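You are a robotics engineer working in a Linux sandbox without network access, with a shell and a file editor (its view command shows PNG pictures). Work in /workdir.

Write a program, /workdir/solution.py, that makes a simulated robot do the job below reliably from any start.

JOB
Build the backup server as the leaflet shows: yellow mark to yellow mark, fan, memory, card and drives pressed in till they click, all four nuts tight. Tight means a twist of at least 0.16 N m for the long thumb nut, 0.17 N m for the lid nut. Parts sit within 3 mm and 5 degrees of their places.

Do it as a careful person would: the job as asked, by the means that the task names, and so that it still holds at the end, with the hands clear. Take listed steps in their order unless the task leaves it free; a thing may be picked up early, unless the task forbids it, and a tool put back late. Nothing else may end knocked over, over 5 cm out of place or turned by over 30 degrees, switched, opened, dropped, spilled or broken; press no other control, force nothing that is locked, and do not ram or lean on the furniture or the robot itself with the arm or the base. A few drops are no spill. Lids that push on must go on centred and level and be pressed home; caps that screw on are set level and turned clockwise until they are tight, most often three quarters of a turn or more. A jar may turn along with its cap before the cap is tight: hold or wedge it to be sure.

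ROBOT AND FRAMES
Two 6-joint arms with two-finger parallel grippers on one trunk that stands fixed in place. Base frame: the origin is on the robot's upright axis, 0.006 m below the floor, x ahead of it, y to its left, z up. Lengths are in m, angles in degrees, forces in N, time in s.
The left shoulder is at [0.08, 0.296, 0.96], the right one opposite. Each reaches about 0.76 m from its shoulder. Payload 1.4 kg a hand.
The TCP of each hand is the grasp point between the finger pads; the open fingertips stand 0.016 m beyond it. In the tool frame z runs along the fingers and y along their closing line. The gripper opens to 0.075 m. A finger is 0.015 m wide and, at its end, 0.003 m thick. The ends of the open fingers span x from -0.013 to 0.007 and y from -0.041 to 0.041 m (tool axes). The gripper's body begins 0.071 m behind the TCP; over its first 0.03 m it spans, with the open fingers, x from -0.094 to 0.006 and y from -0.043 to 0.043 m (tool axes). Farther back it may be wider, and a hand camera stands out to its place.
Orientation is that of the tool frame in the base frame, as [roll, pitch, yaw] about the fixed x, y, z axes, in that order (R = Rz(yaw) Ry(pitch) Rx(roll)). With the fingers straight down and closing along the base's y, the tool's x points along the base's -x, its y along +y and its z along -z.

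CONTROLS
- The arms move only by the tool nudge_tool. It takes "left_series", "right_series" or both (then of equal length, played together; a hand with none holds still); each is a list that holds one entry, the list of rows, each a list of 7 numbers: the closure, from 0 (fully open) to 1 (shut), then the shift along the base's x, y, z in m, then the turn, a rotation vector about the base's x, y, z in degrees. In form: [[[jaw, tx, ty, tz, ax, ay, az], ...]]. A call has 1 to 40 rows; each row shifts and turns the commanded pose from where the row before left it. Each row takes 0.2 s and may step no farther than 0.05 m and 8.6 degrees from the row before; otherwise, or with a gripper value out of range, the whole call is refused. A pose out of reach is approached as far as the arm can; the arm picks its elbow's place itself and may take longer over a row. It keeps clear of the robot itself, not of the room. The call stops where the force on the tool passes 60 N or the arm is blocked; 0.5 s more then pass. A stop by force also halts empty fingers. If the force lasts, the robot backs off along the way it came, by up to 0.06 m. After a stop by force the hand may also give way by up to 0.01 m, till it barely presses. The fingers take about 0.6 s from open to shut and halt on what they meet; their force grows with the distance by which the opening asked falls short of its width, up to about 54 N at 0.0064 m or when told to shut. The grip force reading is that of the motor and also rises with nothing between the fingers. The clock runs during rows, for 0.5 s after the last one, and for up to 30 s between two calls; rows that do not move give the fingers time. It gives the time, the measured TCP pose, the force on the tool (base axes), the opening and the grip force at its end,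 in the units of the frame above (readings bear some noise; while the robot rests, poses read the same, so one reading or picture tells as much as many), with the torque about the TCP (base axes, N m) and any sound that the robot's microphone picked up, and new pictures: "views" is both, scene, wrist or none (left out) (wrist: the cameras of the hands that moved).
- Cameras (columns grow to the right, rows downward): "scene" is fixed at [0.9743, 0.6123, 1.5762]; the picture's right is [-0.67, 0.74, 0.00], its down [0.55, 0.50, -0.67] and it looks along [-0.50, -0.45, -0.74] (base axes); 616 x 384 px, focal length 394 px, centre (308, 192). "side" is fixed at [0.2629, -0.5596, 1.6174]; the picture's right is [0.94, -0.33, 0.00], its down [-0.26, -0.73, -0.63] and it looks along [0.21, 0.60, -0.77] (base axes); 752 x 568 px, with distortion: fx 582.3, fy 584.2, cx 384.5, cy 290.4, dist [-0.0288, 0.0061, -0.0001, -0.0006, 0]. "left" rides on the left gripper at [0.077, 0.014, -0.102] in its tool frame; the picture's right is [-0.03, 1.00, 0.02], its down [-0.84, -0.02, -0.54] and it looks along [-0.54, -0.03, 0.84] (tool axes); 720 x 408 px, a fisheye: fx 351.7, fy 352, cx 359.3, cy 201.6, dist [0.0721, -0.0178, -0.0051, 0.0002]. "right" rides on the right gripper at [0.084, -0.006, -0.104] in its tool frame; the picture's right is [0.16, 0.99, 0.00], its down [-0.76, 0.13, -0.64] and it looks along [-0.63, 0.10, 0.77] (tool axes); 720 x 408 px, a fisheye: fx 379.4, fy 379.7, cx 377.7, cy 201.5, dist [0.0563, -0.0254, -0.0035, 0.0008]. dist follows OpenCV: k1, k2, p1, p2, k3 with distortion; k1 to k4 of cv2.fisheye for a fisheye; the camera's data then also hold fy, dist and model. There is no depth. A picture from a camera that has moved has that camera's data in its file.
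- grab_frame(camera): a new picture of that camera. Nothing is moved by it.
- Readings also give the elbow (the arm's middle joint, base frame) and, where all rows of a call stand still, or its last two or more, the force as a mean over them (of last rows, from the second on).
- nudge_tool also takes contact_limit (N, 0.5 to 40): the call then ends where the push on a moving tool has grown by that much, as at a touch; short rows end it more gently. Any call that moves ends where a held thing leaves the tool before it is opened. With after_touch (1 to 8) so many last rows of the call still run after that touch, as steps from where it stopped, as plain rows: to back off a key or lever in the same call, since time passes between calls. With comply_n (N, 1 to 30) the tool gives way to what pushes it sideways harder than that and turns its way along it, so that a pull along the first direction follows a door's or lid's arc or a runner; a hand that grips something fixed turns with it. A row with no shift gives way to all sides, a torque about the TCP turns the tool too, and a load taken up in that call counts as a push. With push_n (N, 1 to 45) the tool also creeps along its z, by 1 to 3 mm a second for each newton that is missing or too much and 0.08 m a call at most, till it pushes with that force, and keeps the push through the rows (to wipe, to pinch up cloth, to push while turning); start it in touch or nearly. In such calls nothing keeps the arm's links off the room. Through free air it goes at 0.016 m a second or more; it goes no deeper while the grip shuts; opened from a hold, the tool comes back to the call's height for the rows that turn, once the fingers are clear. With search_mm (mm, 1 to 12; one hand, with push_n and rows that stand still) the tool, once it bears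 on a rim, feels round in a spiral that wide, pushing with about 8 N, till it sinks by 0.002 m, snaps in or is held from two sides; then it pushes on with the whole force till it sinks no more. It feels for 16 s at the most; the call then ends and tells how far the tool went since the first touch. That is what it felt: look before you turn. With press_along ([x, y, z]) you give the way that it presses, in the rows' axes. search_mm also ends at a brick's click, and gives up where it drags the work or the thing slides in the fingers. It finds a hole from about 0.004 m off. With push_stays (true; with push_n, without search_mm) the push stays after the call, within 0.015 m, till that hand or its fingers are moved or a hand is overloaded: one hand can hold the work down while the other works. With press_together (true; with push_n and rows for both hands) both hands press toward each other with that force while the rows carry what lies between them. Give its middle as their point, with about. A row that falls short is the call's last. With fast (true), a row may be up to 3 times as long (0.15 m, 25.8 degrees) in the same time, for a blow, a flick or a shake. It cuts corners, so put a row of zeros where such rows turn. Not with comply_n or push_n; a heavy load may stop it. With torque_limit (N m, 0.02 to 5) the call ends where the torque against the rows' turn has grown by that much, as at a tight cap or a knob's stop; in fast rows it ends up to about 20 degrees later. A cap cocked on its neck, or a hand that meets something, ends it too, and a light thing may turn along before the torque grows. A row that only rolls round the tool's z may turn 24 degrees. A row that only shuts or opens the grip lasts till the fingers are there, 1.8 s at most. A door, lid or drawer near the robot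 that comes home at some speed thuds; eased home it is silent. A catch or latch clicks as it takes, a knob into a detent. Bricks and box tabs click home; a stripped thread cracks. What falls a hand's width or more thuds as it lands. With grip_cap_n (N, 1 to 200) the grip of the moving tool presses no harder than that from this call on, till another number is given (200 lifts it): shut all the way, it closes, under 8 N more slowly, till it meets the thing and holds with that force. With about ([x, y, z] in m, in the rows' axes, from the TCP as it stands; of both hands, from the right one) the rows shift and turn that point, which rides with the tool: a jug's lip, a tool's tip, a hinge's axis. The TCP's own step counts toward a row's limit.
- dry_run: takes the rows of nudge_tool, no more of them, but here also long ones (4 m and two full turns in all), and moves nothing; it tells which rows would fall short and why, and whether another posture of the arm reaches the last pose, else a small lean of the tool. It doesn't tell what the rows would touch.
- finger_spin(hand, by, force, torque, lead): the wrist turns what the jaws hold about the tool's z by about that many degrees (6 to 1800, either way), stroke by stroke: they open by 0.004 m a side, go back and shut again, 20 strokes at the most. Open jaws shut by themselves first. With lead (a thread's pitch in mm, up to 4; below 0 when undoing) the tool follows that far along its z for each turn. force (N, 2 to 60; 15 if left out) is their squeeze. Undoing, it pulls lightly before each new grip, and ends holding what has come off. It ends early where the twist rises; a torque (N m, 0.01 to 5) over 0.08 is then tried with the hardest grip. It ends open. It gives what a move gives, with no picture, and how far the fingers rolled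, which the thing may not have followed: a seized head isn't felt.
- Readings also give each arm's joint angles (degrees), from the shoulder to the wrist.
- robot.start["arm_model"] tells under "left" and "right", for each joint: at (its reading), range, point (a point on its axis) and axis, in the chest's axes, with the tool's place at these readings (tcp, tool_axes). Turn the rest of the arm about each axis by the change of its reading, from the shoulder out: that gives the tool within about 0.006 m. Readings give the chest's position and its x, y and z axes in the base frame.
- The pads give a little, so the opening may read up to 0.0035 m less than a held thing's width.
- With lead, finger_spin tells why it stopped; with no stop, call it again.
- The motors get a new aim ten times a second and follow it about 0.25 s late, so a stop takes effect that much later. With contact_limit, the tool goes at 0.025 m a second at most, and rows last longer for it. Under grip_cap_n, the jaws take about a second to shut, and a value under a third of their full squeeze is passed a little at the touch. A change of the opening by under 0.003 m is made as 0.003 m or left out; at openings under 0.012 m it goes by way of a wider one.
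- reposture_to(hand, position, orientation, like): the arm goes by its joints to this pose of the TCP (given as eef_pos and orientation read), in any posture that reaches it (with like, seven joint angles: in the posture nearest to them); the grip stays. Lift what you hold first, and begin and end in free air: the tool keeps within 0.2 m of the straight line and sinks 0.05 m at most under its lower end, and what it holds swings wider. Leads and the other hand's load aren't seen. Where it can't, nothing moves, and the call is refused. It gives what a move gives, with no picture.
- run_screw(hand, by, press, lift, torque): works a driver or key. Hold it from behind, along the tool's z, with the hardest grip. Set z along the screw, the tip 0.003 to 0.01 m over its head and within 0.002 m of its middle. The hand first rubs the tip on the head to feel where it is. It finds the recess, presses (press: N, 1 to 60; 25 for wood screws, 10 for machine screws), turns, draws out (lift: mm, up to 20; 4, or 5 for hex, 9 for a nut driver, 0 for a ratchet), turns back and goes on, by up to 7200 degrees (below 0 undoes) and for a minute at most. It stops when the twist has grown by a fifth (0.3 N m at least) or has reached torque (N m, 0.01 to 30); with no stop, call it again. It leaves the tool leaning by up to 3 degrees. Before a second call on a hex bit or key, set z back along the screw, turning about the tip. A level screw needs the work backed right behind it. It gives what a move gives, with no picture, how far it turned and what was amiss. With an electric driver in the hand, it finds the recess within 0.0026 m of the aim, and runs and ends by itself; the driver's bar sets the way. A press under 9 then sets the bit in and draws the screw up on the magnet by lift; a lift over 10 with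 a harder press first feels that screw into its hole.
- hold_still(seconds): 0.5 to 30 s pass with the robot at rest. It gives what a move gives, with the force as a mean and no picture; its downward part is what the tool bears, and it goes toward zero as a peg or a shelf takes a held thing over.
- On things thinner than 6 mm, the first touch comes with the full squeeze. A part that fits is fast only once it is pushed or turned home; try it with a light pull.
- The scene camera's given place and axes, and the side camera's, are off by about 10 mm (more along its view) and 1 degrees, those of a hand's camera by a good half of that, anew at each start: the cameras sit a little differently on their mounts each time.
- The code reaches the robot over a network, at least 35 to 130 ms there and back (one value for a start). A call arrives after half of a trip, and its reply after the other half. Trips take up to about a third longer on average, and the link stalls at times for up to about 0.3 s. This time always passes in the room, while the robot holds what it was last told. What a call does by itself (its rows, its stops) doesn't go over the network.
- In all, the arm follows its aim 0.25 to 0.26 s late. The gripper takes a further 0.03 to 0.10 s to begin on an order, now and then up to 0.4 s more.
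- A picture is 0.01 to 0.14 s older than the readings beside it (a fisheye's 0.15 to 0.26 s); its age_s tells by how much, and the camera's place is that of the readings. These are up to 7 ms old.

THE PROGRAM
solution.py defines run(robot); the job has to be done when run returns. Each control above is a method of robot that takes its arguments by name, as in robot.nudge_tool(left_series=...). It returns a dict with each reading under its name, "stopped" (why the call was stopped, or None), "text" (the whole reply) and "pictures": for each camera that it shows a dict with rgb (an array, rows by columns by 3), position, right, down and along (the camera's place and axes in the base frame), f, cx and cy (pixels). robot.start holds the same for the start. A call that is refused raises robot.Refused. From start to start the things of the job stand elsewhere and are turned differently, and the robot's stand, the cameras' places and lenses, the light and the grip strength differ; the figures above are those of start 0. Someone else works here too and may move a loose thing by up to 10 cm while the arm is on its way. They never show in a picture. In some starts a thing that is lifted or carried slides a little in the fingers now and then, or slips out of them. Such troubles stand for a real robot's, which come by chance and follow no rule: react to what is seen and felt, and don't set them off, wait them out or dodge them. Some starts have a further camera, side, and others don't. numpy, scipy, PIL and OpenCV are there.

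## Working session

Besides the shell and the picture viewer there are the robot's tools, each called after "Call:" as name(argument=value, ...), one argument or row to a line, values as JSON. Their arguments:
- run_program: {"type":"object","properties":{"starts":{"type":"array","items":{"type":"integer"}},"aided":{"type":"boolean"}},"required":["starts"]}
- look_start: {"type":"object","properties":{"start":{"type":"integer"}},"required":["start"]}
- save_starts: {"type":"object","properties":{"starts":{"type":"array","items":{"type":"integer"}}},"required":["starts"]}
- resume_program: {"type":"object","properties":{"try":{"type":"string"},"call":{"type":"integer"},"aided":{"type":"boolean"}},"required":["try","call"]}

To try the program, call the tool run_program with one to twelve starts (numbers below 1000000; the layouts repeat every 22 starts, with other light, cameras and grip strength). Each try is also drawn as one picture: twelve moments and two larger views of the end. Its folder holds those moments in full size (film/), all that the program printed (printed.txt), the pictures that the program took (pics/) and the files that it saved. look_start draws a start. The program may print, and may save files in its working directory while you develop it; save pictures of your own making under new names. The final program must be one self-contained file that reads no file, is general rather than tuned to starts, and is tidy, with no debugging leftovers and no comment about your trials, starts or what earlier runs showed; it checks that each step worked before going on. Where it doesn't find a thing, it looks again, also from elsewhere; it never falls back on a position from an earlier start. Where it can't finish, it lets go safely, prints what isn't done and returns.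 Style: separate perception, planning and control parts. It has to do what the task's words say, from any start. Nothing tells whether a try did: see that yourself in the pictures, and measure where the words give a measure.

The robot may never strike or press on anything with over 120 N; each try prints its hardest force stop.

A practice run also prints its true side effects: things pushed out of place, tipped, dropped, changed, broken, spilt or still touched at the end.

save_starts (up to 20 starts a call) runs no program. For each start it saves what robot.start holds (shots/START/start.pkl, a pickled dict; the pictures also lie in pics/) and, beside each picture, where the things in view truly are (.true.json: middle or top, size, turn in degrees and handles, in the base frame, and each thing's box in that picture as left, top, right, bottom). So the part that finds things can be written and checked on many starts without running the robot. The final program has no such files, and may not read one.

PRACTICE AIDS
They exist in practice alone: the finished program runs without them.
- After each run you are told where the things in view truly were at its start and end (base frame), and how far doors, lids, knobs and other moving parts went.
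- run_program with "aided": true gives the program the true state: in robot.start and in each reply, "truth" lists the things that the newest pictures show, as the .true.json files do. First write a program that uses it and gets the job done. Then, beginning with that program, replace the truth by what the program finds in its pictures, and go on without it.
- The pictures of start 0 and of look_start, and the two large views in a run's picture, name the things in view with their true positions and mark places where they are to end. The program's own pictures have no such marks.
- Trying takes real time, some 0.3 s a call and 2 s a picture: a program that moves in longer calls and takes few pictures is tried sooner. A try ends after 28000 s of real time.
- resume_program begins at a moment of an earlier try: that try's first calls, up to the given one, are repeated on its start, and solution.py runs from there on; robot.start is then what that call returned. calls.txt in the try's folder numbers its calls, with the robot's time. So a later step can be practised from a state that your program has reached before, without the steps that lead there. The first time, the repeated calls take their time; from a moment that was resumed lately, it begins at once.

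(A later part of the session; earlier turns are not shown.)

Call:
run_program(
  starts=[213,214,215,216,217,218,219,220,221,222,223,224],
  aided=false,
)

```text
start 213: the program ran to its end; ended at 1880 s after 1155 calls; force stops 0; side effects: none; picture: runs/033_start213/film.png
truly, at the start (base frame, m): server frame middle [0.533, 0.004, 0.797], turned -84.0 degrees; processor middle [0.4, -0.238, 0.762], turned -153.0 degrees; heat sink middle [0.353, -0.378, 0.763], turned 172.0 degrees; server lid middle [0.494, 0.282, 0.768], turned -169.0 degrees; long thumb nut middle [0.462, -0.373, 0.772], turned -149.0 degrees; long thumb nut middle [0.542, -0.378, 0.772], turned -95.0 degrees; processor fan middle [0.52, -0.451, 0.756], turned -134.0 degrees; memory module middle [0.466, -0.28, 0.768], turned -86.0 degrees; memory module middle [0.504, -0.277, 0.768], turned -86.0 degrees; network card middle [0.542, -0.273, 0.779], turned -176.0 degrees; backup drive middle [0.583, -0.271, 0.786], turned 4.0 degrees; backup drive middle [0.639, -0.244, 0.786], turned 4.0 degrees; lid nut middle [0.342, 0.081, 0.753], turned 162.0 degrees; lid nut middle [0.318, 0.31, 0.762], turned -98.0 degrees; lid board middle [0.464, 0.271, 0.749], turned -82.0 degrees; server parts board middle [0.507, -0.31, 0.758], turned -86.0 degrees
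truly, at the end (base frame, m): server frame middle [0.382, -0.034, 0.797], turned -83.0 degrees; processor middle [0.379, -0.014, 0.764], turned -83.0 degrees; heat sink middle [0.379, -0.015, 0.778], turned -83.0 degrees; server lid middle [0.381, -0.033, 0.851], turned 97.0 degrees; long thumb nut middle [0.384, -0.056, 0.789], turned -111.0 degrees; long thumb nut middle [0.374, 0.027, 0.79], turned 116.0 degrees; processor fan middle [0.379, -0.016, 0.793], turned 7.0 degrees; memory module middle [0.436, -0.007, 0.774], turned -83.0 degrees; memory module middle [0.322, -0.022, 0.774], turned -83.0 degrees; network card middle [0.369, 0.064, 0.784], turned -83.0 degrees; backup drive middle [0.39, -0.102, 0.79], turned -83.0 degrees; backup drive middle [0.394, -0.13, 0.79], turned 97.0 degrees; lid nut middle [0.479, -0.137, 0.847], turned -29.0 degrees; lid nut middle [0.284, 0.07, 0.847], turned -149.0 degrees; lid board middle [0.464, 0.271, 0.749], turned -82.0 degrees; server parts board middle [0.508, -0.308, 0.758], turned -86.0 degrees
truly, parts that move: door lever turns from 0 (shut) to 40 (open) degrees: -0 at the start, -0 to -0 on the way, -0 at the end
The server is built.

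start 214: the program ran to its end; ended at 2423 s after 1393 calls; force stops 0; side effects: none; picture: runs/033_start214/film.png
truly, at the start (base frame, m): server frame middle [0.574, 0.028, 0.801], turned 9.0 degrees; processor middle [0.406, -0.177, 0.763], turned -169.0 degrees; heat sink middle [0.363, -0.112, 0.763], turned -98.0 degrees; server lid middle [0.602, 0.301, 0.768], turned -168.0 degrees; long thumb nut middle [0.443, -0.366, 0.774], turned -4.0 degrees; long thumb nut middle [0.543, -0.334, 0.774], turned 179.0 degrees; processor fan middle [0.363, -0.364, 0.76], turned 168.0 degrees; memory module middle [0.473, -0.229, 0.769], turned -93.0 degrees; memory module middle [0.512, -0.231, 0.769], turned -93.0 degrees; network card middle [0.545, -0.251, 0.762], turned -146.0 degrees; backup drive middle [0.598, -0.237, 0.789], turned -3.0 degrees; backup drive middle [0.641, -0.239, 0.789], turned -3.0 degrees; lid nut middle [0.394, 0.105, 0.753], turned -108.0 degrees; lid nut middle [0.369, 0.041, 0.753], turned 164.0 degrees; server parts board middle [0.511, -0.268, 0.759], turned -93.0 degrees; lid board middle [0.596, 0.303, 0.748], turned -85.0 degrees
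truly, at the end (base frame, m): server frame middle [0.451, 0.0, 0.801], turned 84.0 degrees; processor middle [0.449, -0.021, 0.765], turned 84.0 degrees; heat sink middle [0.448, -0.02, 0.78], turned -96.0 degrees; server lid middle [0.452, 0.0, 0.859], turned 84.0 degrees; long thumb nut middle [0.454, 0.024, 0.793], turned -74.0 degrees; long thumb nut middle [0.444, -0.066, 0.793], turned 152.0 degrees; processor fan middle [0.448, -0.02, 0.797], turned -95.0 degrees; memory module middle [0.387, -0.014, 0.776], turned 84.0 degrees; memory module middle [0.511, -0.028, 0.776], turned 84.0 degrees; network card middle [0.44, -0.105, 0.787], turned 84.0 degrees; backup drive middle [0.459, 0.074, 0.793], turned -96.0 degrees; backup drive middle [0.462, 0.105, 0.793], turned -96.0 degrees; lid nut middle [0.529, -0.134, 0.856], turned -15.0 degrees; lid nut middle [0.374, 0.133, 0.856], turned 101.0 degrees; server parts board middle [0.507, -0.271, 0.759], turned -94.0 degrees; lid board middle [0.596, 0.303, 0.748], turned -85.0 degrees
truly, parts that move: door lever turns from 0 (shut) to 40 (open) degrees: -0 at the start, -0 to -0 on the way, -0 at the end
Setback: stopped in row 3 (right hand): the held thing left the tool.
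Setback: stopped in row 5 (right hand): the held thing left the tool.
The server is built.

start 215: the program ran to its end; ended at 2383 s after 1492 calls; force stops 0; side effects: none; picture: runs/033_start215/film.png
truly, at the start (base frame, m): server frame middle [0.602, -0.07, 0.803], turned -86.0 degrees; processor middle [0.379, -0.307, 0.766], turned 21.0 degrees; heat sink middle [0.368, -0.392, 0.768], turned 139.0 degrees; server lid middle [0.58, 0.237, 0.771], turned -165.0 degrees; long thumb nut middle [0.483, -0.453, 0.764], turned 14.0 degrees; long thumb nut middle [0.535, -0.447, 0.764], turned 36.0 degrees; processor fan middle [0.681, -0.455, 0.759], turned -108.0 degrees; memory module middle [0.454, -0.35, 0.772], turned -86.0 degrees; memory module middle [0.494, -0.347, 0.772], turned -86.0 degrees; network card middle [0.533, -0.343, 0.783], turned -176.0 degrees; backup drive middle [0.576, -0.341, 0.791], turned 4.0 degrees; backup drive middle [0.619, -0.338, 0.791], turned 4.0 degrees; lid nut middle [0.402, 0.23, 0.764], turned -165.0 degrees; lid nut middle [0.368, -0.084, 0.756], turned -82.0 degrees; server parts board middle [0.496, -0.383, 0.761], turned -86.0 degrees; lid board middle [0.557, 0.219, 0.751], turned -74.0 degrees
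truly, at the end (base frame, m): server frame middle [0.439, -0.088, 0.803], turned -94.0 degrees; heat sink middle [0.441, -0.068, 0.782], turned -94.0 degrees; server lid middle [0.439, -0.087, 0.86], turned 86.0 degrees; long thumb nut middle [0.444, -0.023, 0.796], turned -35.0 degrees; long thumb nut middle [0.438, -0.112, 0.795], turned 136.0 degrees; processor fan middle [0.441, -0.068, 0.799], turned 85.0 degrees; memory module middle [0.502, -0.072, 0.779], turned -94.0 degrees; memory module middle [0.38, -0.063, 0.778], turned -95.0 degrees; network card middle [0.447, 0.017, 0.789], turned -94.0 degrees; backup drive middle [0.434, -0.161, 0.795], turned 85.0 degrees; backup drive middle [0.432, -0.191, 0.795], turned -94.0 degrees; lid nut middle [0.359, 0.041, 0.857], turned -31.0 degrees; lid nut middle [0.519, -0.216, 0.857], turned 70.0 degrees; door lever middle [0.17, 0.677, 1.028], turned to -0.0 degrees (shut 0.0, open 40.0); server parts board middle [0.496, -0.382, 0.761], turned -86.0 degrees; lid board middle [0.557, 0.219, 0.751], turned -74.0 degrees
truly, parts that move: door lever turns from 0 (shut) to 40 (open) degrees: -0 at the start, -0 to -0 on the way, -0 at the end
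The server is built.

start 216: the program ran to its end; ended at 2619 s after 1616 calls; force stops 0; side effects: none; picture: runs/033_start216/film.png
truly, at the start (base frame, m): server frame middle [0.539, 0.019, 0.79], turned -78.0 degrees; processor middle [0.42, -0.206, 0.755], turned -5.0 degrees; heat sink middle [0.401, -0.357, 0.757], turned 14.0 degrees; server lid middle [0.566, 0.339, 0.759], turned 176.0 degrees; long thumb nut middle [0.518, -0.37, 0.753], turned 44.0 degrees; long thumb nut middle [0.549, -0.387, 0.753], turned 120.0 degrees; processor fan middle [0.349, -0.159, 0.744], turned -144.0 degrees; memory module middle [0.474, -0.274, 0.761], turned -93.0 degrees; memory module middle [0.519, -0.254, 0.761], turned -95.0 degrees; network card middle [0.558, -0.257, 0.771], turned 175.0 degrees; backup drive middle [0.579, -0.28, 0.778], turned -14.0 degrees; backup drive middle [0.638, -0.265, 0.778], turned -5.0 degrees; lid nut middle [0.375, 0.116, 0.745], turned -53.0 degrees; lid nut middle [0.345, 0.058, 0.745], turned 138.0 degrees; lid board middle [0.531, 0.33, 0.741], turned -93.0 degrees; server parts board middle [0.517, -0.288, 0.751], turned -95.0 degrees
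truly, at the end (base frame, m): server frame middle [0.421, -0.025, 0.79], turned -87.0 degrees; processor middle [0.42, -0.006, 0.756], turned -87.0 degrees; heat sink middle [0.42, -0.007, 0.77], turned 93.0 degrees; server lid middle [0.421, -0.025, 0.844], turned 93.0 degrees; long thumb nut middle [0.422, -0.048, 0.782], turned 5.0 degrees; long thumb nut middle [0.418, 0.036, 0.783], turned -84.0 degrees; processor fan middle [0.42, -0.007, 0.786], turned -87.0 degrees; memory module middle [0.362, -0.009, 0.766], turned -87.0 degrees; memory module middle [0.476, -0.003, 0.766], turned -87.0 degrees; network card middle [0.415, 0.073, 0.778], turned -87.0 degrees; backup drive middle [0.425, -0.094, 0.782], turned -87.0 degrees; backup drive middle [0.426, -0.123, 0.782], turned 93.0 degrees; lid nut middle [0.511, -0.135, 0.84], turned -142.0 degrees; lid nut middle [0.33, 0.085, 0.84], turned -105.0 degrees; lid board middle [0.53, 0.33, 0.741], turned -93.0 degrees; server parts board middle [0.513, -0.291, 0.751], turned -95.0 degrees
Setback: the processor fan is no longer where it was.
Setback: the processor fan is no longer where it was.
Setback: the fingers have missed the memory module.
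The server is built.

start 217: the program ran to its end; ended at 1933 s after 1153 calls; force stops 0; side effects: none; picture: runs/033_start217/film.png
truly, at the start (base frame, m): server frame middle [0.609, -0.051, 0.793], turned 99.0 degrees; processor middle [0.462, -0.245, 0.754], turned -169.0 degrees; heat sink middle [0.414, -0.395, 0.757], turned 43.0 degrees; server lid middle [0.522, 0.265, 0.76], turned 101.0 degrees; long thumb nut middle [0.534, -0.425, 0.752], turned -12.0 degrees; long thumb nut middle [0.565, -0.432, 0.766], turned 101.0 degrees; processor fan middle [0.518, -0.518, 0.743], turned 160.0 degrees; memory module middle [0.522, -0.306, 0.761], turned -99.0 degrees; memory module middle [0.563, -0.312, 0.761], turned -99.0 degrees; network card middle [0.603, -0.318, 0.772], turned 171.0 degrees; backup drive middle [0.646, -0.326, 0.78], turned -9.0 degrees; backup drive middle [0.689, -0.333, 0.78], turned -9.0 degrees; lid nut middle [0.419, -0.014, 0.744], turned 153.0 degrees; lid nut middle [0.409, 0.075, 0.744], turned -168.0 degrees; lid board middle [0.563, 0.229, 0.74], turned -71.0 degrees; server parts board middle [0.556, -0.348, 0.75], turned -99.0 degrees
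truly, at the end (base frame, m): server frame middle [0.464, -0.063, 0.793], turned 89.0 degrees; processor middle [0.464, -0.085, 0.756], turned 89.0 degrees; heat sink middle [0.463, -0.083, 0.771], turned 88.0 degrees; server lid middle [0.464, -0.063, 0.851], turned 89.0 degrees; long thumb nut middle [0.463, -0.13, 0.785], turned 95.0 degrees; long thumb nut middle [0.465, -0.038, 0.784], turned -19.0 degrees; processor fan middle [0.463, -0.083, 0.788], turned 178.0 degrees; memory module middle [0.401, -0.083, 0.767], turned 89.0 degrees; memory module middle [0.526, -0.086, 0.767], turned 89.0 degrees; network card middle [0.462, -0.17, 0.779], turned 89.0 degrees; backup drive middle [0.466, 0.012, 0.784], turned 89.0 degrees; backup drive middle [0.467, 0.043, 0.784], turned 89.0 degrees; lid nut middle [0.553, -0.191, 0.847], turned -155.0 degrees; lid nut middle [0.376, 0.064, 0.847], turned 87.0 degrees; door lever middle [0.128, 0.687, 1.016], turned to -0.0 degrees (shut 0.0, open 40.0); server parts board middle [0.551, -0.355, 0.75], turned -101.0 degrees
truly, parts that move: door lever turns from 0 (shut) to 40 (open) degrees: -0 at the start, -0 to -0 on the way, -0 at the end
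The server is built.

start 218: the program ran to its end; ended at 2348 s after 1338 calls; force stops 0; side effects: none; picture: runs/033_start218/film.png
truly, at the start (base frame, m): server frame middle [0.505, 0.168, 0.789], turned 179.0 degrees; processor middle [0.362, -0.042, 0.75], turned -175.0 degrees; heat sink middle [0.339, -0.181, 0.753], turned 84.0 degrees; server lid middle [0.542, 0.441, 0.754], turned 171.0 degrees; long thumb nut middle [0.452, -0.235, 0.762], turned 49.0 degrees; long thumb nut middle [0.529, -0.21, 0.748], turned 160.0 degrees; processor fan middle [0.738, -0.194, 0.739], turned -155.0 degrees; memory module middle [0.436, -0.083, 0.757], turned -85.0 degrees; memory module middle [0.476, -0.063, 0.757], turned -98.0 degrees; network card middle [0.519, -0.075, 0.768], turned -175.0 degrees; backup drive middle [0.564, -0.072, 0.776], turned 5.0 degrees; backup drive middle [0.608, -0.069, 0.776], turned 5.0 degrees; lid nut middle [0.392, 0.469, 0.747], turned 21.0 degrees; lid nut middle [0.359, 0.417, 0.747], turned 14.0 degrees; lid board middle [0.518, 0.445, 0.735], turned -99.0 degrees; server parts board middle [0.48, -0.117, 0.746], turned -85.0 degrees
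truly, at the end (base frame, m): server frame middle [0.428, 0.14, 0.789], turned 175.0 degrees; processor middle [0.45, 0.138, 0.752], turned 175.0 degrees; server lid middle [0.429, 0.139, 0.849], turned 174.0 degrees; long thumb nut middle [0.496, 0.133, 0.781], turned 176.0 degrees; processor fan middle [0.448, 0.137, 0.785], turned -5.0 degrees; memory module middle [0.443, 0.073, 0.763], turned 174.0 degrees; memory module middle [0.455, 0.201, 0.763], turned 174.0 degrees; network card middle [0.537, 0.129, 0.775], turned 175.0 degrees; backup drive middle [0.352, 0.147, 0.781], turned -5.0 degrees; backup drive middle [0.32, 0.15, 0.781], turned -5.0 degrees; lid nut middle [0.293, 0.059, 0.845], turned -124.0 degrees; lid nut middle [0.564, 0.221, 0.845], turned 173.0 degrees; lid board middle [0.518, 0.445, 0.735], turned -99.0 degrees
Setback: no hand gets a hold on the parts board.
Setback: the fingers do not get round the memory module.
Setback: the left arm is hindered by the robot itself.
The server is built.

start 219: the program ran to its end; ended at 2651 s after 1468 calls; force stops 0; side effects: none; picture: runs/033_start219/film.png
truly, at the start (base frame, m): server frame middle [0.55, 0.069, 0.797], turned -93.0 degrees; processor middle [0.392, -0.128, 0.758], turned 10.0 degrees; heat sink middle [0.354, 0.027, 0.752], turned -98.0 degrees; server lid middle [0.559, 0.341, 0.762], turned 174.0 degrees; long thumb nut middle [0.483, -0.297, 0.756], turned 48.0 degrees; long thumb nut middle [0.534, -0.293, 0.756], turned 39.0 degrees; processor fan middle [0.51, -0.398, 0.747], turned -76.0 degrees; memory module middle [0.456, -0.176, 0.764], turned -93.0 degrees; memory module middle [0.494, -0.197, 0.764], turned 76.0 degrees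; network card middle [0.539, -0.179, 0.776], turned 177.0 degrees; backup drive middle [0.583, -0.183, 0.784], turned -3.0 degrees; backup drive middle [0.627, -0.186, 0.784], turned -3.0 degrees; lid nut middle [0.517, 0.49, 0.748], turned -114.0 degrees; lid nut middle [0.397, 0.126, 0.748], turned -102.0 degrees; lid board middle [0.534, 0.344, 0.743], turned -96.0 degrees; server parts board middle [0.494, -0.215, 0.753], turned -93.0 degrees
truly, at the end (base frame, m): server frame middle [0.42, 0.067, 0.797], turned -94.0 degrees; processor middle [0.421, 0.088, 0.76], turned -94.0 degrees; heat sink middle [0.422, 0.087, 0.775], turned -94.0 degrees; server lid middle [0.419, 0.067, 0.856], turned 86.0 degrees; long thumb nut middle [0.418, 0.041, 0.788], turned 10.0 degrees; long thumb nut middle [0.424, 0.134, 0.789], turned 23.0 degrees; processor fan middle [0.422, 0.086, 0.792], turned -3.0 degrees; memory module middle [0.483, 0.084, 0.771], turned -94.0 degrees; memory module middle [0.358, 0.092, 0.771], turned -94.0 degrees; network card middle [0.427, 0.174, 0.782], turned -94.0 degrees; backup drive middle [0.415, -0.009, 0.788], turned -94.0 degrees; backup drive middle [0.413, -0.041, 0.788], turned 86.0 degrees; lid nut middle [0.335, 0.199, 0.852], turned -112.0 degrees; lid nut middle [0.504, -0.065, 0.852], turned -142.0 degrees; lid board middle [0.534, 0.344, 0.743], turned -96.0 degrees; server parts board middle [0.488, -0.208, 0.753], turned -93.0 degrees
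truly, parts that move: door lever turns from 0 (shut) to 40 (open) degrees: -0 at the start, -0 to -0 on the way, -0 at the end
Setback: the server frame has to be found anew.
Setback: the server frame has to be found anew.
Setback: the right arm cannot reach that far.
Setback: the fingers have missed the memory module.
The server is built.

start 220: the program ran to its end; ended at 2122 s after 1198 calls; force stops 2, the hardest at 60 N; side effects: none; picture: runs/033_start220/film.png
truly, at the start (base frame, m): server frame middle [0.534, 0.158, 0.797], turned -67.0 degrees; processor middle [0.404, -0.091, 0.763], turned -8.0 degrees; heat sink middle [0.432, -0.204, 0.765], turned -83.0 degrees; server lid middle [0.501, 0.441, 0.768], turned -170.0 degrees; long thumb nut middle [0.526, -0.197, 0.773], turned -53.0 degrees; long thumb nut middle [0.575, -0.182, 0.761], turned 48.0 degrees; processor fan middle [0.513, -0.304, 0.753], turned -70.0 degrees; memory module middle [0.474, -0.111, 0.768], turned -74.0 degrees; memory module middle [0.51, -0.101, 0.768], turned -74.0 degrees; network card middle [0.546, -0.089, 0.779], turned -164.0 degrees; backup drive middle [0.584, -0.08, 0.786], turned 16.0 degrees; backup drive middle [0.621, -0.069, 0.786], turned 16.0 degrees; lid nut middle [0.32, 0.5, 0.762], turned 78.0 degrees; lid nut middle [0.393, 0.066, 0.754], turned -33.0 degrees; lid board middle [0.482, 0.43, 0.75], turned -81.0 degrees; server parts board middle [0.52, -0.132, 0.759], turned -74.0 degrees
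truly, at the end (base frame, m): server frame middle [0.414, 0.106, 0.797], turned -90.0 degrees; processor middle [0.414, 0.125, 0.764], turned -90.0 degrees; heat sink middle [0.415, 0.124, 0.778], turned -90.0 degrees; server lid middle [0.414, 0.106, 0.849], turned 90.0 degrees; long thumb nut middle [0.414, 0.083, 0.789], turned -85.0 degrees; long thumb nut middle [0.415, 0.165, 0.79], turned -53.0 degrees; processor fan middle [0.415, 0.123, 0.793], turned 0.0 degrees; memory module middle [0.469, 0.124, 0.774], turned -90.0 degrees; memory module middle [0.359, 0.125, 0.774], turned -90.0 degrees; network card middle [0.415, 0.201, 0.784], turned -90.0 degrees; backup drive middle [0.414, 0.011, 0.789], turned 89.0 degrees; backup drive middle [0.414, 0.039, 0.789], turned 90.0 degrees; lid nut middle [0.333, 0.217, 0.845], turned 37.0 degrees; lid nut middle [0.495, -0.006, 0.845], turned 162.0 degrees; lid board middle [0.482, 0.43, 0.75], turned -81.0 degrees
truly, parts that move: door lever turns from 0 (shut) to 40 (open) degrees: -0 at the start, -0 to -0 on the way, -0 at the end
Setback: the lid nut is no longer where it was.
The server is built.

start 221: the program ran to its end; ended at 1730 s after 1043 calls; force stops 0; side effects: none; picture: runs/033_start221/film.png
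truly, at the start (base frame, m): server frame middle [0.588, -0.006, 0.797], turned -92.0 degrees; processor middle [0.389, -0.2, 0.762], turned 1.0 degrees; heat sink middle [0.347, -0.371, 0.764], turned 48.0 degrees; server lid middle [0.602, 0.328, 0.767], turned 7.0 degrees; long thumb nut middle [0.436, -0.345, 0.76], turned 90.0 degrees; long thumb nut middle [0.502, -0.36, 0.772], turned 170.0 degrees; processor fan middle [0.557, -0.444, 0.751], turned -6.0 degrees; memory module middle [0.447, -0.251, 0.768], turned -92.0 degrees; memory module middle [0.486, -0.252, 0.768], turned -92.0 degrees; network card middle [0.525, -0.253, 0.779], turned 178.0 degrees; backup drive middle [0.566, -0.255, 0.786], turned -2.0 degrees; backup drive middle [0.607, -0.257, 0.786], turned -2.0 degrees; lid nut middle [0.444, 0.083, 0.752], turned 144.0 degrees; lid nut middle [0.407, 0.41, 0.752], turned 84.0 degrees; server parts board middle [0.486, -0.286, 0.758], turned -92.0 degrees; lid board middle [0.552, 0.277, 0.748], turned -91.0 degrees
truly, at the end (base frame, m): server frame middle [0.407, -0.036, 0.797], turned -91.0 degrees; processor middle [0.408, -0.016, 0.764], turned -91.0 degrees; heat sink middle [0.407, -0.017, 0.778], turned 88.0 degrees; server lid middle [0.408, -0.036, 0.852], turned -91.0 degrees; long thumb nut middle [0.409, 0.026, 0.793], turned 27.0 degrees; long thumb nut middle [0.407, -0.059, 0.79], turned -52.0 degrees; processor fan middle [0.407, -0.017, 0.794], turned -2.0 degrees; memory module middle [0.466, -0.018, 0.774], turned -91.0 degrees; memory module middle [0.349, -0.015, 0.774], turned -92.0 degrees; network card middle [0.41, 0.065, 0.784], turned -92.0 degrees; backup drive middle [0.405, -0.105, 0.79], turned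 -91.0 degrees; backup drive middle [0.405, -0.135, 0.79], turned 89.0 degrees; lid nut middle [0.325, 0.083, 0.848], turned -113.0 degrees; lid nut middle [0.49, -0.154, 0.848], turned -15.0 degrees; door lever middle [0.132, 0.773, 1.025], turned to -0.0 degrees (shut 0.0, open 40.0); server parts board middle [0.487, -0.283, 0.758], turned -92.0 degrees
truly, parts that move: door lever turns from 0 (shut) to 40 (open) degrees: -0 at the start, -0 to -0 on the way, -0 at the end
The server is built.

start 222: the program ran to its end; ended at 2450 s after 1547 calls; force stops 1, the hardest at 60 N; side effects: none; picture: runs/033_start222/film.png
truly, at the start (base frame, m): server frame middle [0.589, -0.066, 0.797], turned 138.0 degrees; processor middle [0.362, -0.146, 0.758], turned 169.0 degrees; heat sink middle [0.29, -0.097, 0.752], turned -136.0 degrees; server lid middle [0.748, 0.166, 0.763], turned 142.0 degrees; long thumb nut middle [0.334, -0.32, 0.756], turned 5.0 degrees; long thumb nut middle [0.359, -0.363, 0.756], turned -12.0 degrees; processor fan middle [0.533, -0.461, 0.746], turned -43.0 degrees; memory module middle [0.386, -0.232, 0.764], turned -128.0 degrees; memory module middle [0.419, -0.258, 0.764], turned -128.0 degrees; network card middle [0.452, -0.282, 0.776], turned 142.0 degrees; backup drive middle [0.487, -0.31, 0.784], turned -38.0 degrees; backup drive middle [0.522, -0.337, 0.784], turned -38.0 degrees; lid nut middle [0.491, 0.145, 0.747], turned -94.0 degrees; lid nut middle [0.388, -0.01, 0.747], turned -91.0 degrees; server parts board middle [0.396, -0.286, 0.753], turned -128.0 degrees
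truly, at the end (base frame, m): server frame middle [0.513, -0.006, 0.797], turned 68.0 degrees; processor middle [0.505, -0.026, 0.76], turned 68.0 degrees; heat sink middle [0.505, -0.025, 0.775], turned -112.0 degrees; server lid middle [0.513, -0.006, 0.856], turned 68.0 degrees; long thumb nut middle [0.522, 0.018, 0.788], turned -35.0 degrees; long thumb nut middle [0.487, -0.069, 0.789], turned -54.0 degrees; processor fan middle [0.505, -0.024, 0.792], turned -112.0 degrees; memory module middle [0.446, -0.002, 0.771], turned 68.0 degrees; memory module middle [0.564, -0.049, 0.771], turned 68.0 degrees; network card middle [0.472, -0.107, 0.783], turned 68.0 degrees; backup drive middle [0.541, 0.065, 0.788], turned -112.0 degrees; backup drive middle [0.553, 0.094, 0.788], turned -112.0 degrees; lid nut middle [0.474, 0.147, 0.852], turned 41.0 degrees; lid nut middle [0.552, -0.159, 0.852], turned -179.0 degrees; server parts board middle [0.396, -0.286, 0.753], turned -128.0 degrees
Setback: the memory module does not go into its slot.
The server is built.

start 223: the program ran to its end; ended at 1849 s after 1135 calls; force stops 1, the hardest at 60 N; side effects: none; picture: runs/033_start223/film.png
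truly, at the start (base frame, m): server frame middle [0.543, 0.057, 0.794], turned -68.0 degrees; processor middle [0.402, -0.137, 0.759], turned -172.0 degrees; heat sink middle [0.375, -0.3, 0.761], turned 79.0 degrees; server lid middle [0.527, 0.359, 0.764], turned -171.0 degrees; long thumb nut middle [0.445, -0.3, 0.769], turned 126.0 degrees; long thumb nut middle [0.538, -0.285, 0.757], turned -115.0 degrees; processor fan middle [0.654, -0.374, 0.749], turned -71.0 degrees; memory module middle [0.464, -0.185, 0.765], turned -91.0 degrees; memory module middle [0.502, -0.185, 0.765], turned -91.0 degrees; network card middle [0.54, -0.185, 0.775], turned 179.0 degrees; backup drive middle [0.58, -0.187, 0.782], turned -1.0 degrees; backup drive middle [0.619, -0.187, 0.782], turned -1.0 degrees; lid nut middle [0.305, 0.348, 0.75], turned -91.0 degrees; lid nut middle [0.32, 0.152, 0.75], turned 14.0 degrees; lid board middle [0.502, 0.346, 0.746], turned -84.0 degrees; server parts board middle [0.502, -0.218, 0.755], turned -91.0 degrees
truly, at the end (base frame, m): server frame middle [0.385, 0.022, 0.794], turned -92.0 degrees; processor middle [0.385, 0.041, 0.761], turned -92.0 degrees; heat sink middle [0.385, 0.04, 0.775], turned 89.0 degrees; server lid middle [0.385, 0.021, 0.846], turned 88.0 degrees; long thumb nut middle [0.384, -0.001, 0.786], turned 65.0 degrees; long thumb nut middle [0.386, 0.082, 0.787], turned 111.0 degrees; processor fan middle [0.385, 0.04, 0.79], turned -91.0 degrees; memory module middle [0.441, 0.039, 0.771], turned -92.0 degrees; memory module middle [0.329, 0.042, 0.771], turned -92.0 degrees; network card middle [0.387, 0.119, 0.781], turned -92.0 degrees; backup drive middle [0.383, -0.046, 0.786], turned -92.0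 degrees; backup drive middle [0.382, -0.074, 0.786], turned 88.0 degrees; lid nut middle [0.305, 0.137, 0.843], turned 40.0 degrees; lid nut middle [0.464, -0.093, 0.843], turned 120.0 degrees; lid board middle [0.502, 0.346, 0.746], turned -84.0 degrees; server parts board middle [0.499, -0.219, 0.755], turned -92.0 degrees
The server is built.

start 224: the program ran to its end; ended at 1916 s after 1011 calls; force stops 0; side effects: sv ram0 on the floor; picture: runs/033_start224/film.png
truly, at the start (base frame, m): server frame middle [0.558, 0.068, 0.803], turned -71.0 degrees; processor middle [0.445, -0.148, 0.766], turned 151.0 degrees; heat sink middle [0.489, -0.395, 0.76], turned 175.0 degrees; server lid middle [0.483, 0.402, 0.771], turned 34.0 degrees; long thumb nut middle [0.5, -0.33, 0.777], turned -113.0 degrees; long thumb nut middle [0.594, -0.317, 0.764], turned 1.0 degrees; processor fan middle [0.427, -0.28, 0.763], turned 129.0 degrees; memory module middle [0.502, -0.218, 0.772], turned -95.0 degrees; memory module middle [0.548, -0.195, 0.772], turned -94.0 degrees; network card middle [0.588, -0.197, 0.783], turned 176.0 degrees; backup drive middle [0.631, -0.2, 0.791], turned -4.0 degrees; backup drive middle [0.673, -0.203, 0.791], turned -4.0 degrees; lid nut middle [0.384, 0.122, 0.756], turned -165.0 degrees; lid nut middle [0.339, 0.068, 0.756], turned 5.0 degrees; lid board middle [0.498, 0.358, 0.752], turned -78.0 degrees; server parts board middle [0.547, -0.23, 0.762], turned -94.0 degrees
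truly, at the end (base frame, m): server frame middle [0.442, 0.043, 0.803], turned -106.0 degrees; processor middle [0.448, 0.062, 0.768], turned -106.0 degrees; heat sink middle [0.448, 0.061, 0.782], turned -107.0 degrees; server lid middle [0.483, 0.402, 0.771], turned 34.0 degrees; long thumb nut middle [0.436, 0.02, 0.795], turned -82.0 degrees; long thumb nut middle [0.46, 0.104, 0.795], turned 53.0 degrees; processor fan middle [0.448, 0.061, 0.799], turned -107.0 degrees; memory module middle [0.26, 0.296, 0.011], turned 156.0 degrees; memory module middle [0.506, 0.045, 0.778], turned -106.0 degrees; network card middle [0.586, -0.2, 0.783], turned 177.0 degrees; backup drive middle [0.627, -0.204, 0.791], turned -3.0 degrees; backup drive middle [0.669, -0.206, 0.791], turned -3.0 degrees; lid nut middle [0.482, -0.26, 0.766], turned 153.0 degrees; lid nut middle [0.354, -0.225, 0.756], turned 108.0 degrees; lid board middle [0.498, 0.358, 0.752], turned -78.0 degrees; door lever middle [0.071, 0.782, 1.028], turned to -0.0 degrees (shut 0.0, open 40.0)
truly, parts that move: door lever turns from 0 (shut) to 40 (open) degrees: -0 at the start, -0 to -0 on the way, -0 at the end
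Setback: the memory module has been moved.
Setback: the memory module is no longer where it was.
Setback: the fingers have missed the memory module.
Setback: the fingers have missed the memory module.
Setback: the fingers have missed the memory module.
Setback: the fingers have missed the memory module.
Setback: the fingers have missed the memory module.
Setback: no memory module was within reach.
Setback: no memory module was within reach.
Not done: memory module, network card, backup drive, backup drive, server lid, lid nut, lid nut.
```

```bash
cd /workdir; cat src/p_nuts.py; ls runs/033_start221; head -c 600 runs/033_start221/calls.txt; cat dev/pv.py
```

```text
# =============================================================================
# Control: running a nut down its stud
# =============================================================================

PITCH = 0.8 * MM
RUNNING_GRIP = 25
# Twists in N m as read, with the wrist's own friction: where a nut begins to resist, what it has to
# withstand bout after bout while the fingers slip round it, and what it has to withstand but once.
SNUG, FIRM, TIGHT = 0.16, 0.22, 0.36


class Spanner:
    """A hand that turns a nut clockwise, stroke by stroke. Its angles count about the stud."""

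    def __init__(self, hands, nut, seat):
        self.hands, self.rig, self.scene = hands, hands.rig, hands.scene
        self.nut, self.seat = nut, seat
        self.hold, self.angles = widest_stroke(self.scene, nut, seat)
        self.arm, self.bearing = self.hold.arm, 7
        self.height = self.seen_height()

    @property
    def grip_point(self):
        return carry(self.arm.tool.pose @ inverse(self.hold.pose), np.array(self.nut.kind.pinches[0].middle) * MM)

    def seen_height(self):
        return (inverse(self.scene.seat_pose(self.seat)) @ self.nut.pose)[2, 3]

    def tool_at(self, angles):
        return self.scene.seat_pose(self.seat) @ shift(z=max(self.height, 0)) @ turn(Z, angles) @ self.hold.pose

    def twist(self, angles, push, **options):
        """Turns through the angles, bearing down, and gives the twist (N m) that is left against it."""
        self.rig.lead({self.arm: self.tool_at(angles)}, 0.04, -push * Z, self.grip_point, **options)
        return self.arm.torque[2]

    def grip(self, force):
        self.rig.shut(self.arm, force)
        if abs(self.arm.opening - self.hold.width) > 4.5 * MM:
            raise Setback(f'the fingers have missed the {self.nut.kind.name}')

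    def swing_back(self, angles):
        self.rig.open(self.arm, self.hold.width + PICK_SPREAD)
        self.rig.lead({self.arm: self.tool_at(angles)}, 0.04, fast=True)
        self.rig.settle(self.arm, self.tool_at(self.angles[0]), 1.5 * MM, 2)

    def stroke(self):
        """Grips lightly, turns as far as the hand can, and lets go. Gives the twist that was met."""
        self.grip(RUNNING_GRIP)
        met = self.twist(self.angles[1:], 2.5, fast=True)
        self.height -= 0.8 * PITCH * np.ptp(self.angles) / 360
        self.swing_back(self.angles[::-1])
        return met

    def come_on(self):
        self.hands.park(self.scene.other(self.arm))
        self.rig.travel(self.arm, self.tool_at(self.angles[0]) @ shift(z=-APPROACH), self.hold.width + PICK_SPREAD)
        self.hands.view_server([self.arm], self.nut)
        self.height = self.seen_height()
        for back in 0.7 * APPROACH, 0:
            self.rig.settle(self.arm, self.tool_at(self.angles[0]) @ shift(z=-back), MM, 2)

    def bout(self):
        """Twists a little at a time with the hardest grip, while the nut is neither loose nor tight, and gives the twist met.

        The hand bears down so that the frame stays put, and harder the next time if that has turned along."""
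        self.grip(FULL_GRIP)
        met, places, frame, stood = [], [], self.scene.frame, self.scene.frame.pose
        for angle in np.unique(np.minimum((3, 5, 8, 12, 20, 30, 45, 60), np.ptp(self.angles))):
            met.append(self.twist(self.angles[:1] - angle, self.bearing))
            places.append(self.grip_point[:2])
            dragged = norm(places[-1] - places[0]) > 5 * MM
            if dragged or np.mean([0, *met][-2:]) > (TIGHT if angle < 20 else FIRM) or len(met) > 3 and max(met[-2:]) < SNUG:
                break
        self.rig.lead({self.arm: [self.arm.tool.pose]}, 0.04)
        self.swing_back(self.angles[0] - np.linspace(angle, 0, 3))
        if max(met) > SNUG:
            frame.loosen(ON_TABLE * (1 if dragged else 0.02))
            self.hands.view_server([self.arm])
            self.rig.settle(self.arm, self.tool_at(self.angles[0]), MM, 2)
            self.bearing = min(self.bearing + 6 * (separation(stood, frame.pose, 0.1) > 7 * MM), 19)
        return np.mean(met[-2:])

    def run_down(self):
        """Turns the nut till it is tight, or has had many more turns than its stud calls for."""
        self.come_on()
        snug, bouts, tight = self.height < 3 * MM, [], False
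        for _ in range(30 + int(2 * self.seat.depth * MM / PITCH * 360 / np.ptp(self.angles))):
            bouts = bouts + [self.bout()] if snug else []
            snug = (max(bouts[-2:]) if snug else self.stroke()) > SNUG
            tight = bool(bouts) and (bouts[-1] > TIGHT or len(bouts) > 6 and np.mean(bouts[-5:]) > FIRM or len(bouts) > 15)
            if tight:
                break
        self.hands.withdraw(self.arm)
        return tight
calls.txt
film
film.png
pics
printed.txt
solution.py
1 2.5 s nudge_tool
2 3.3 s nudge_tool
3 7.3 s nudge_tool
4 8.0 s nudge_tool
5 11.2 s nudge_tool
6 12.0 s nudge_tool
7 17.2 s nudge_tool
8 18.0 s nudge_tool
9 23.4 s nudge_tool
10 24.1 s nudge_tool
11 29.4 s nudge_tool
12 30.2 s nudge_tool
13 33.4 s nudge_tool
14 34.1 s nudge_tool
15 38.5 s nudge_tool
16 39.3 s nudge_tool
17 70.7 s nudge_tool
18 76.8 s nudge_tool
19 77.5 s nudge_tool
20 79.1 s nudge_tool
21 80.3 s nudge_tool
22 81.0 s nudge_tool
23 81.9 s nudge_tool
24 82.7 s nudge_tool
25 83.4 s nudge_tool
26 84.2 s nudge_tool
27 85.0 s nudge_tool
28 86.3 s nudge_tool
29 88.1 s nudge_tool
30 8# pv.py RUN_start name... : the program's own pictures, small
import sys,cv2,numpy as np,glob
ims=[]
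for a in sys.argv[2:]:
    f='/workdir/runs/%s/pics/%03d_%s.png'%(sys.argv[1],int(a[:-1]),{'l':'left','r':'right'}[a[-1]])
    i=cv2.resize(cv2.imread(f),(540,306),interpolation=cv2.INTER_AREA); i=(255*(i/255.)**.7).astype(np.uint8); cv2.putText(i,a,(5,15),0,.5,(0,255,255)); ims.append(i)
if len(ims)%2 and len(ims)>1: ims.append(0*ims[0])
cv2.imwrite('/workdir/v/a.png',np.vstack([np.hstack(ims[k:k+2]) for k in range(0,len(ims),2)]))
```

```bash
cd /workdir/runs; for d in 033_start* 028_start*; do echo -n "${d#*start} $(stat -c '%y' $d/pics/002_left.png | cut -c12-16)-$(stat -c '%y' $d/pics/$(ls -t $d/pics | head -1) | cut -c12-16)-$(stat -c '%y' $d/film.png | cut -c12-16); "; done; echo; ls 033_start221/pics | grep png | sed 's/_left.png/l/;s/_right.png/r/' | sort -n | awk '$1+0>100 && $1+0<520' | tr '\n' ' '; echo;  ls 033_start224/pics | grep png | sed 's/_left.png/l/;s/_right.png/r/' | sort -n | awk '$1+0>520' | tr '\n' ' '
```

```text
213 00:00-00:00-00:00; 214 00:00-00:00-00:00; 215 00:00-00:00-00:00; 216 00:00-00:00-00:00; 217 00:00-00:00-00:00; 218 00:00-00:00-00:00; 219 00:00-00:00-00:00; 220 00:00-00:00-00:00; 221 00:00-00:00-00:00; 222 00:00-00:00-00:00; 223 00:00-00:00-00:00; 224 00:00-00:00-00:00; 198 00:00-00:00-00:00; 199 00:00-00:00-00:00; 200 00:00-00:00-00:00; 201 00:00-00:00-00:00; 
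108r 112l 112r 115l 115r 116l 116r 119l 119r 124l 124r 128l 128r 132l 132r 140l 140r 144r 164r 167r 170r 177r 181l 181r 183l 183r 184l 184r 189l 189r 192l 192r 200l 200r 204l 204r 208r 213r 223r 226l 226r 230l 230r 231l 231r 236l 236r 244l 244r 249l 249r 252r 321r 335r 337r 339r 343r 353r 355r 356r 365r 368r 374r 383r 385r 386r 395r 397r 400r 407r 410l 410r 415l 415r 416l 416r 421l 421r 425l 425r 433l 433r 437l 437r 441l 472l 476l 479r 486r 494r 497l 497r 499l 499r 500l 500r 505l 505r 508l 508r 515l 515r 
523l 523r 527l 527r 532l 532r 540l 540r 544l 544r 547l 612l 626l 639l 653l 668l 682l 696l 701l 705r 710r 719r 722l 722r 726l 726r 727l 727r 732l 732r 738l 738r 743l 743r 749r 753r 760l 760r 762l 762r 764l 764r 766l 766r 768l 768r 770l 770r 772l 772r 774l 774r 778r 782r 791r 799r 802l 802r 805l 805r 807l 807r 808l 808r 813l 813r 818l 818r 825l 825r 827l 827r 832l 832r 833l 833r 838l 838r 840l 840r 843l 843r 849l 849r 851l 851r 854l 854r 855l 855r 860l 860r 866l 866r 872l 872r 876l 876r 879r 885r 894r 898l 898r 900l 900r 902l 905l 911r 915l 915r 917l 917r 919l 924l 932r 938l 940l 942l 944l 946l 948l 950l 952l 956l 956r 958l 958r 960l 963l 972r 976l 976r 978l 978r 980l 985l 995r 1000l 1000r 1002l 1002r 1005l 1008l 1014r 1015r 1021l 1021r 1023l 1023r 1025l 1025r 1027l 1027r 1029l 1029r 1031l 1031r 1033l 1033r 1035l 1035r 1039l 1039r 1041l 1041r 1044l 1044r 1046l 1046r 1048l 1048r 1050l 1050r 1052l 1052r 1054l 1054r 1058l 1058r 1060l 1060r 1062l 1062r 1064l 1064r 1066l 1066r 1068l 1068r 1070l 1070r 1072l 1072r 
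```

View /workdir/runs/033_start224/film.png

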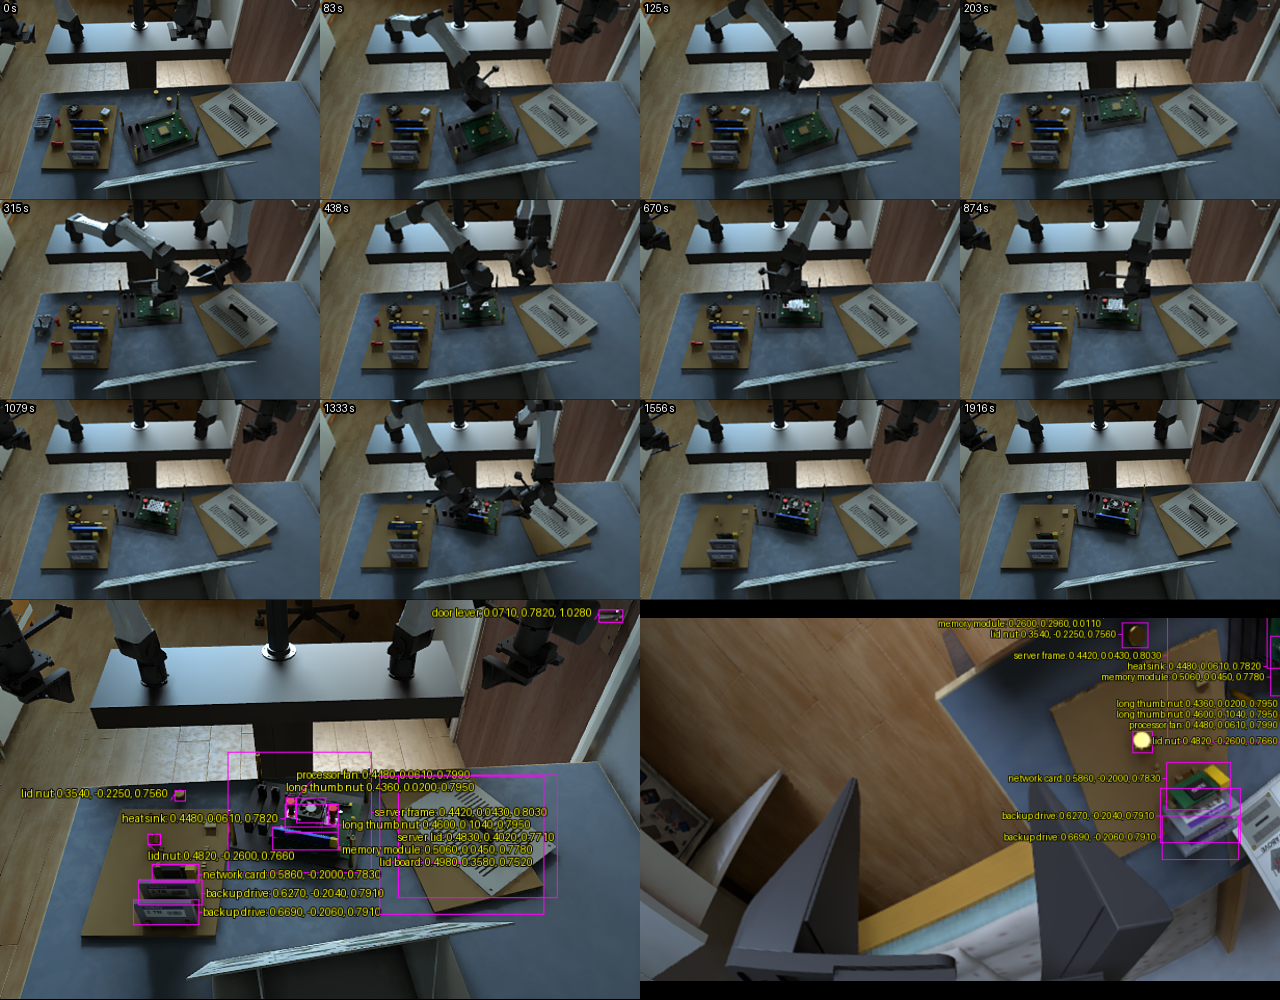

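```bash
cd /workdir/dev; python pv.py 033_start224 885r 894r 898l 905l 911r 924l 995r 1000l 1008l 1014r; cp ../v/a.png ../v/b.png; python pv.py 033_start221 249l 252r 321r 335r 337r 437r 441l 472l 476l 497r
```

```text
(no output)
```

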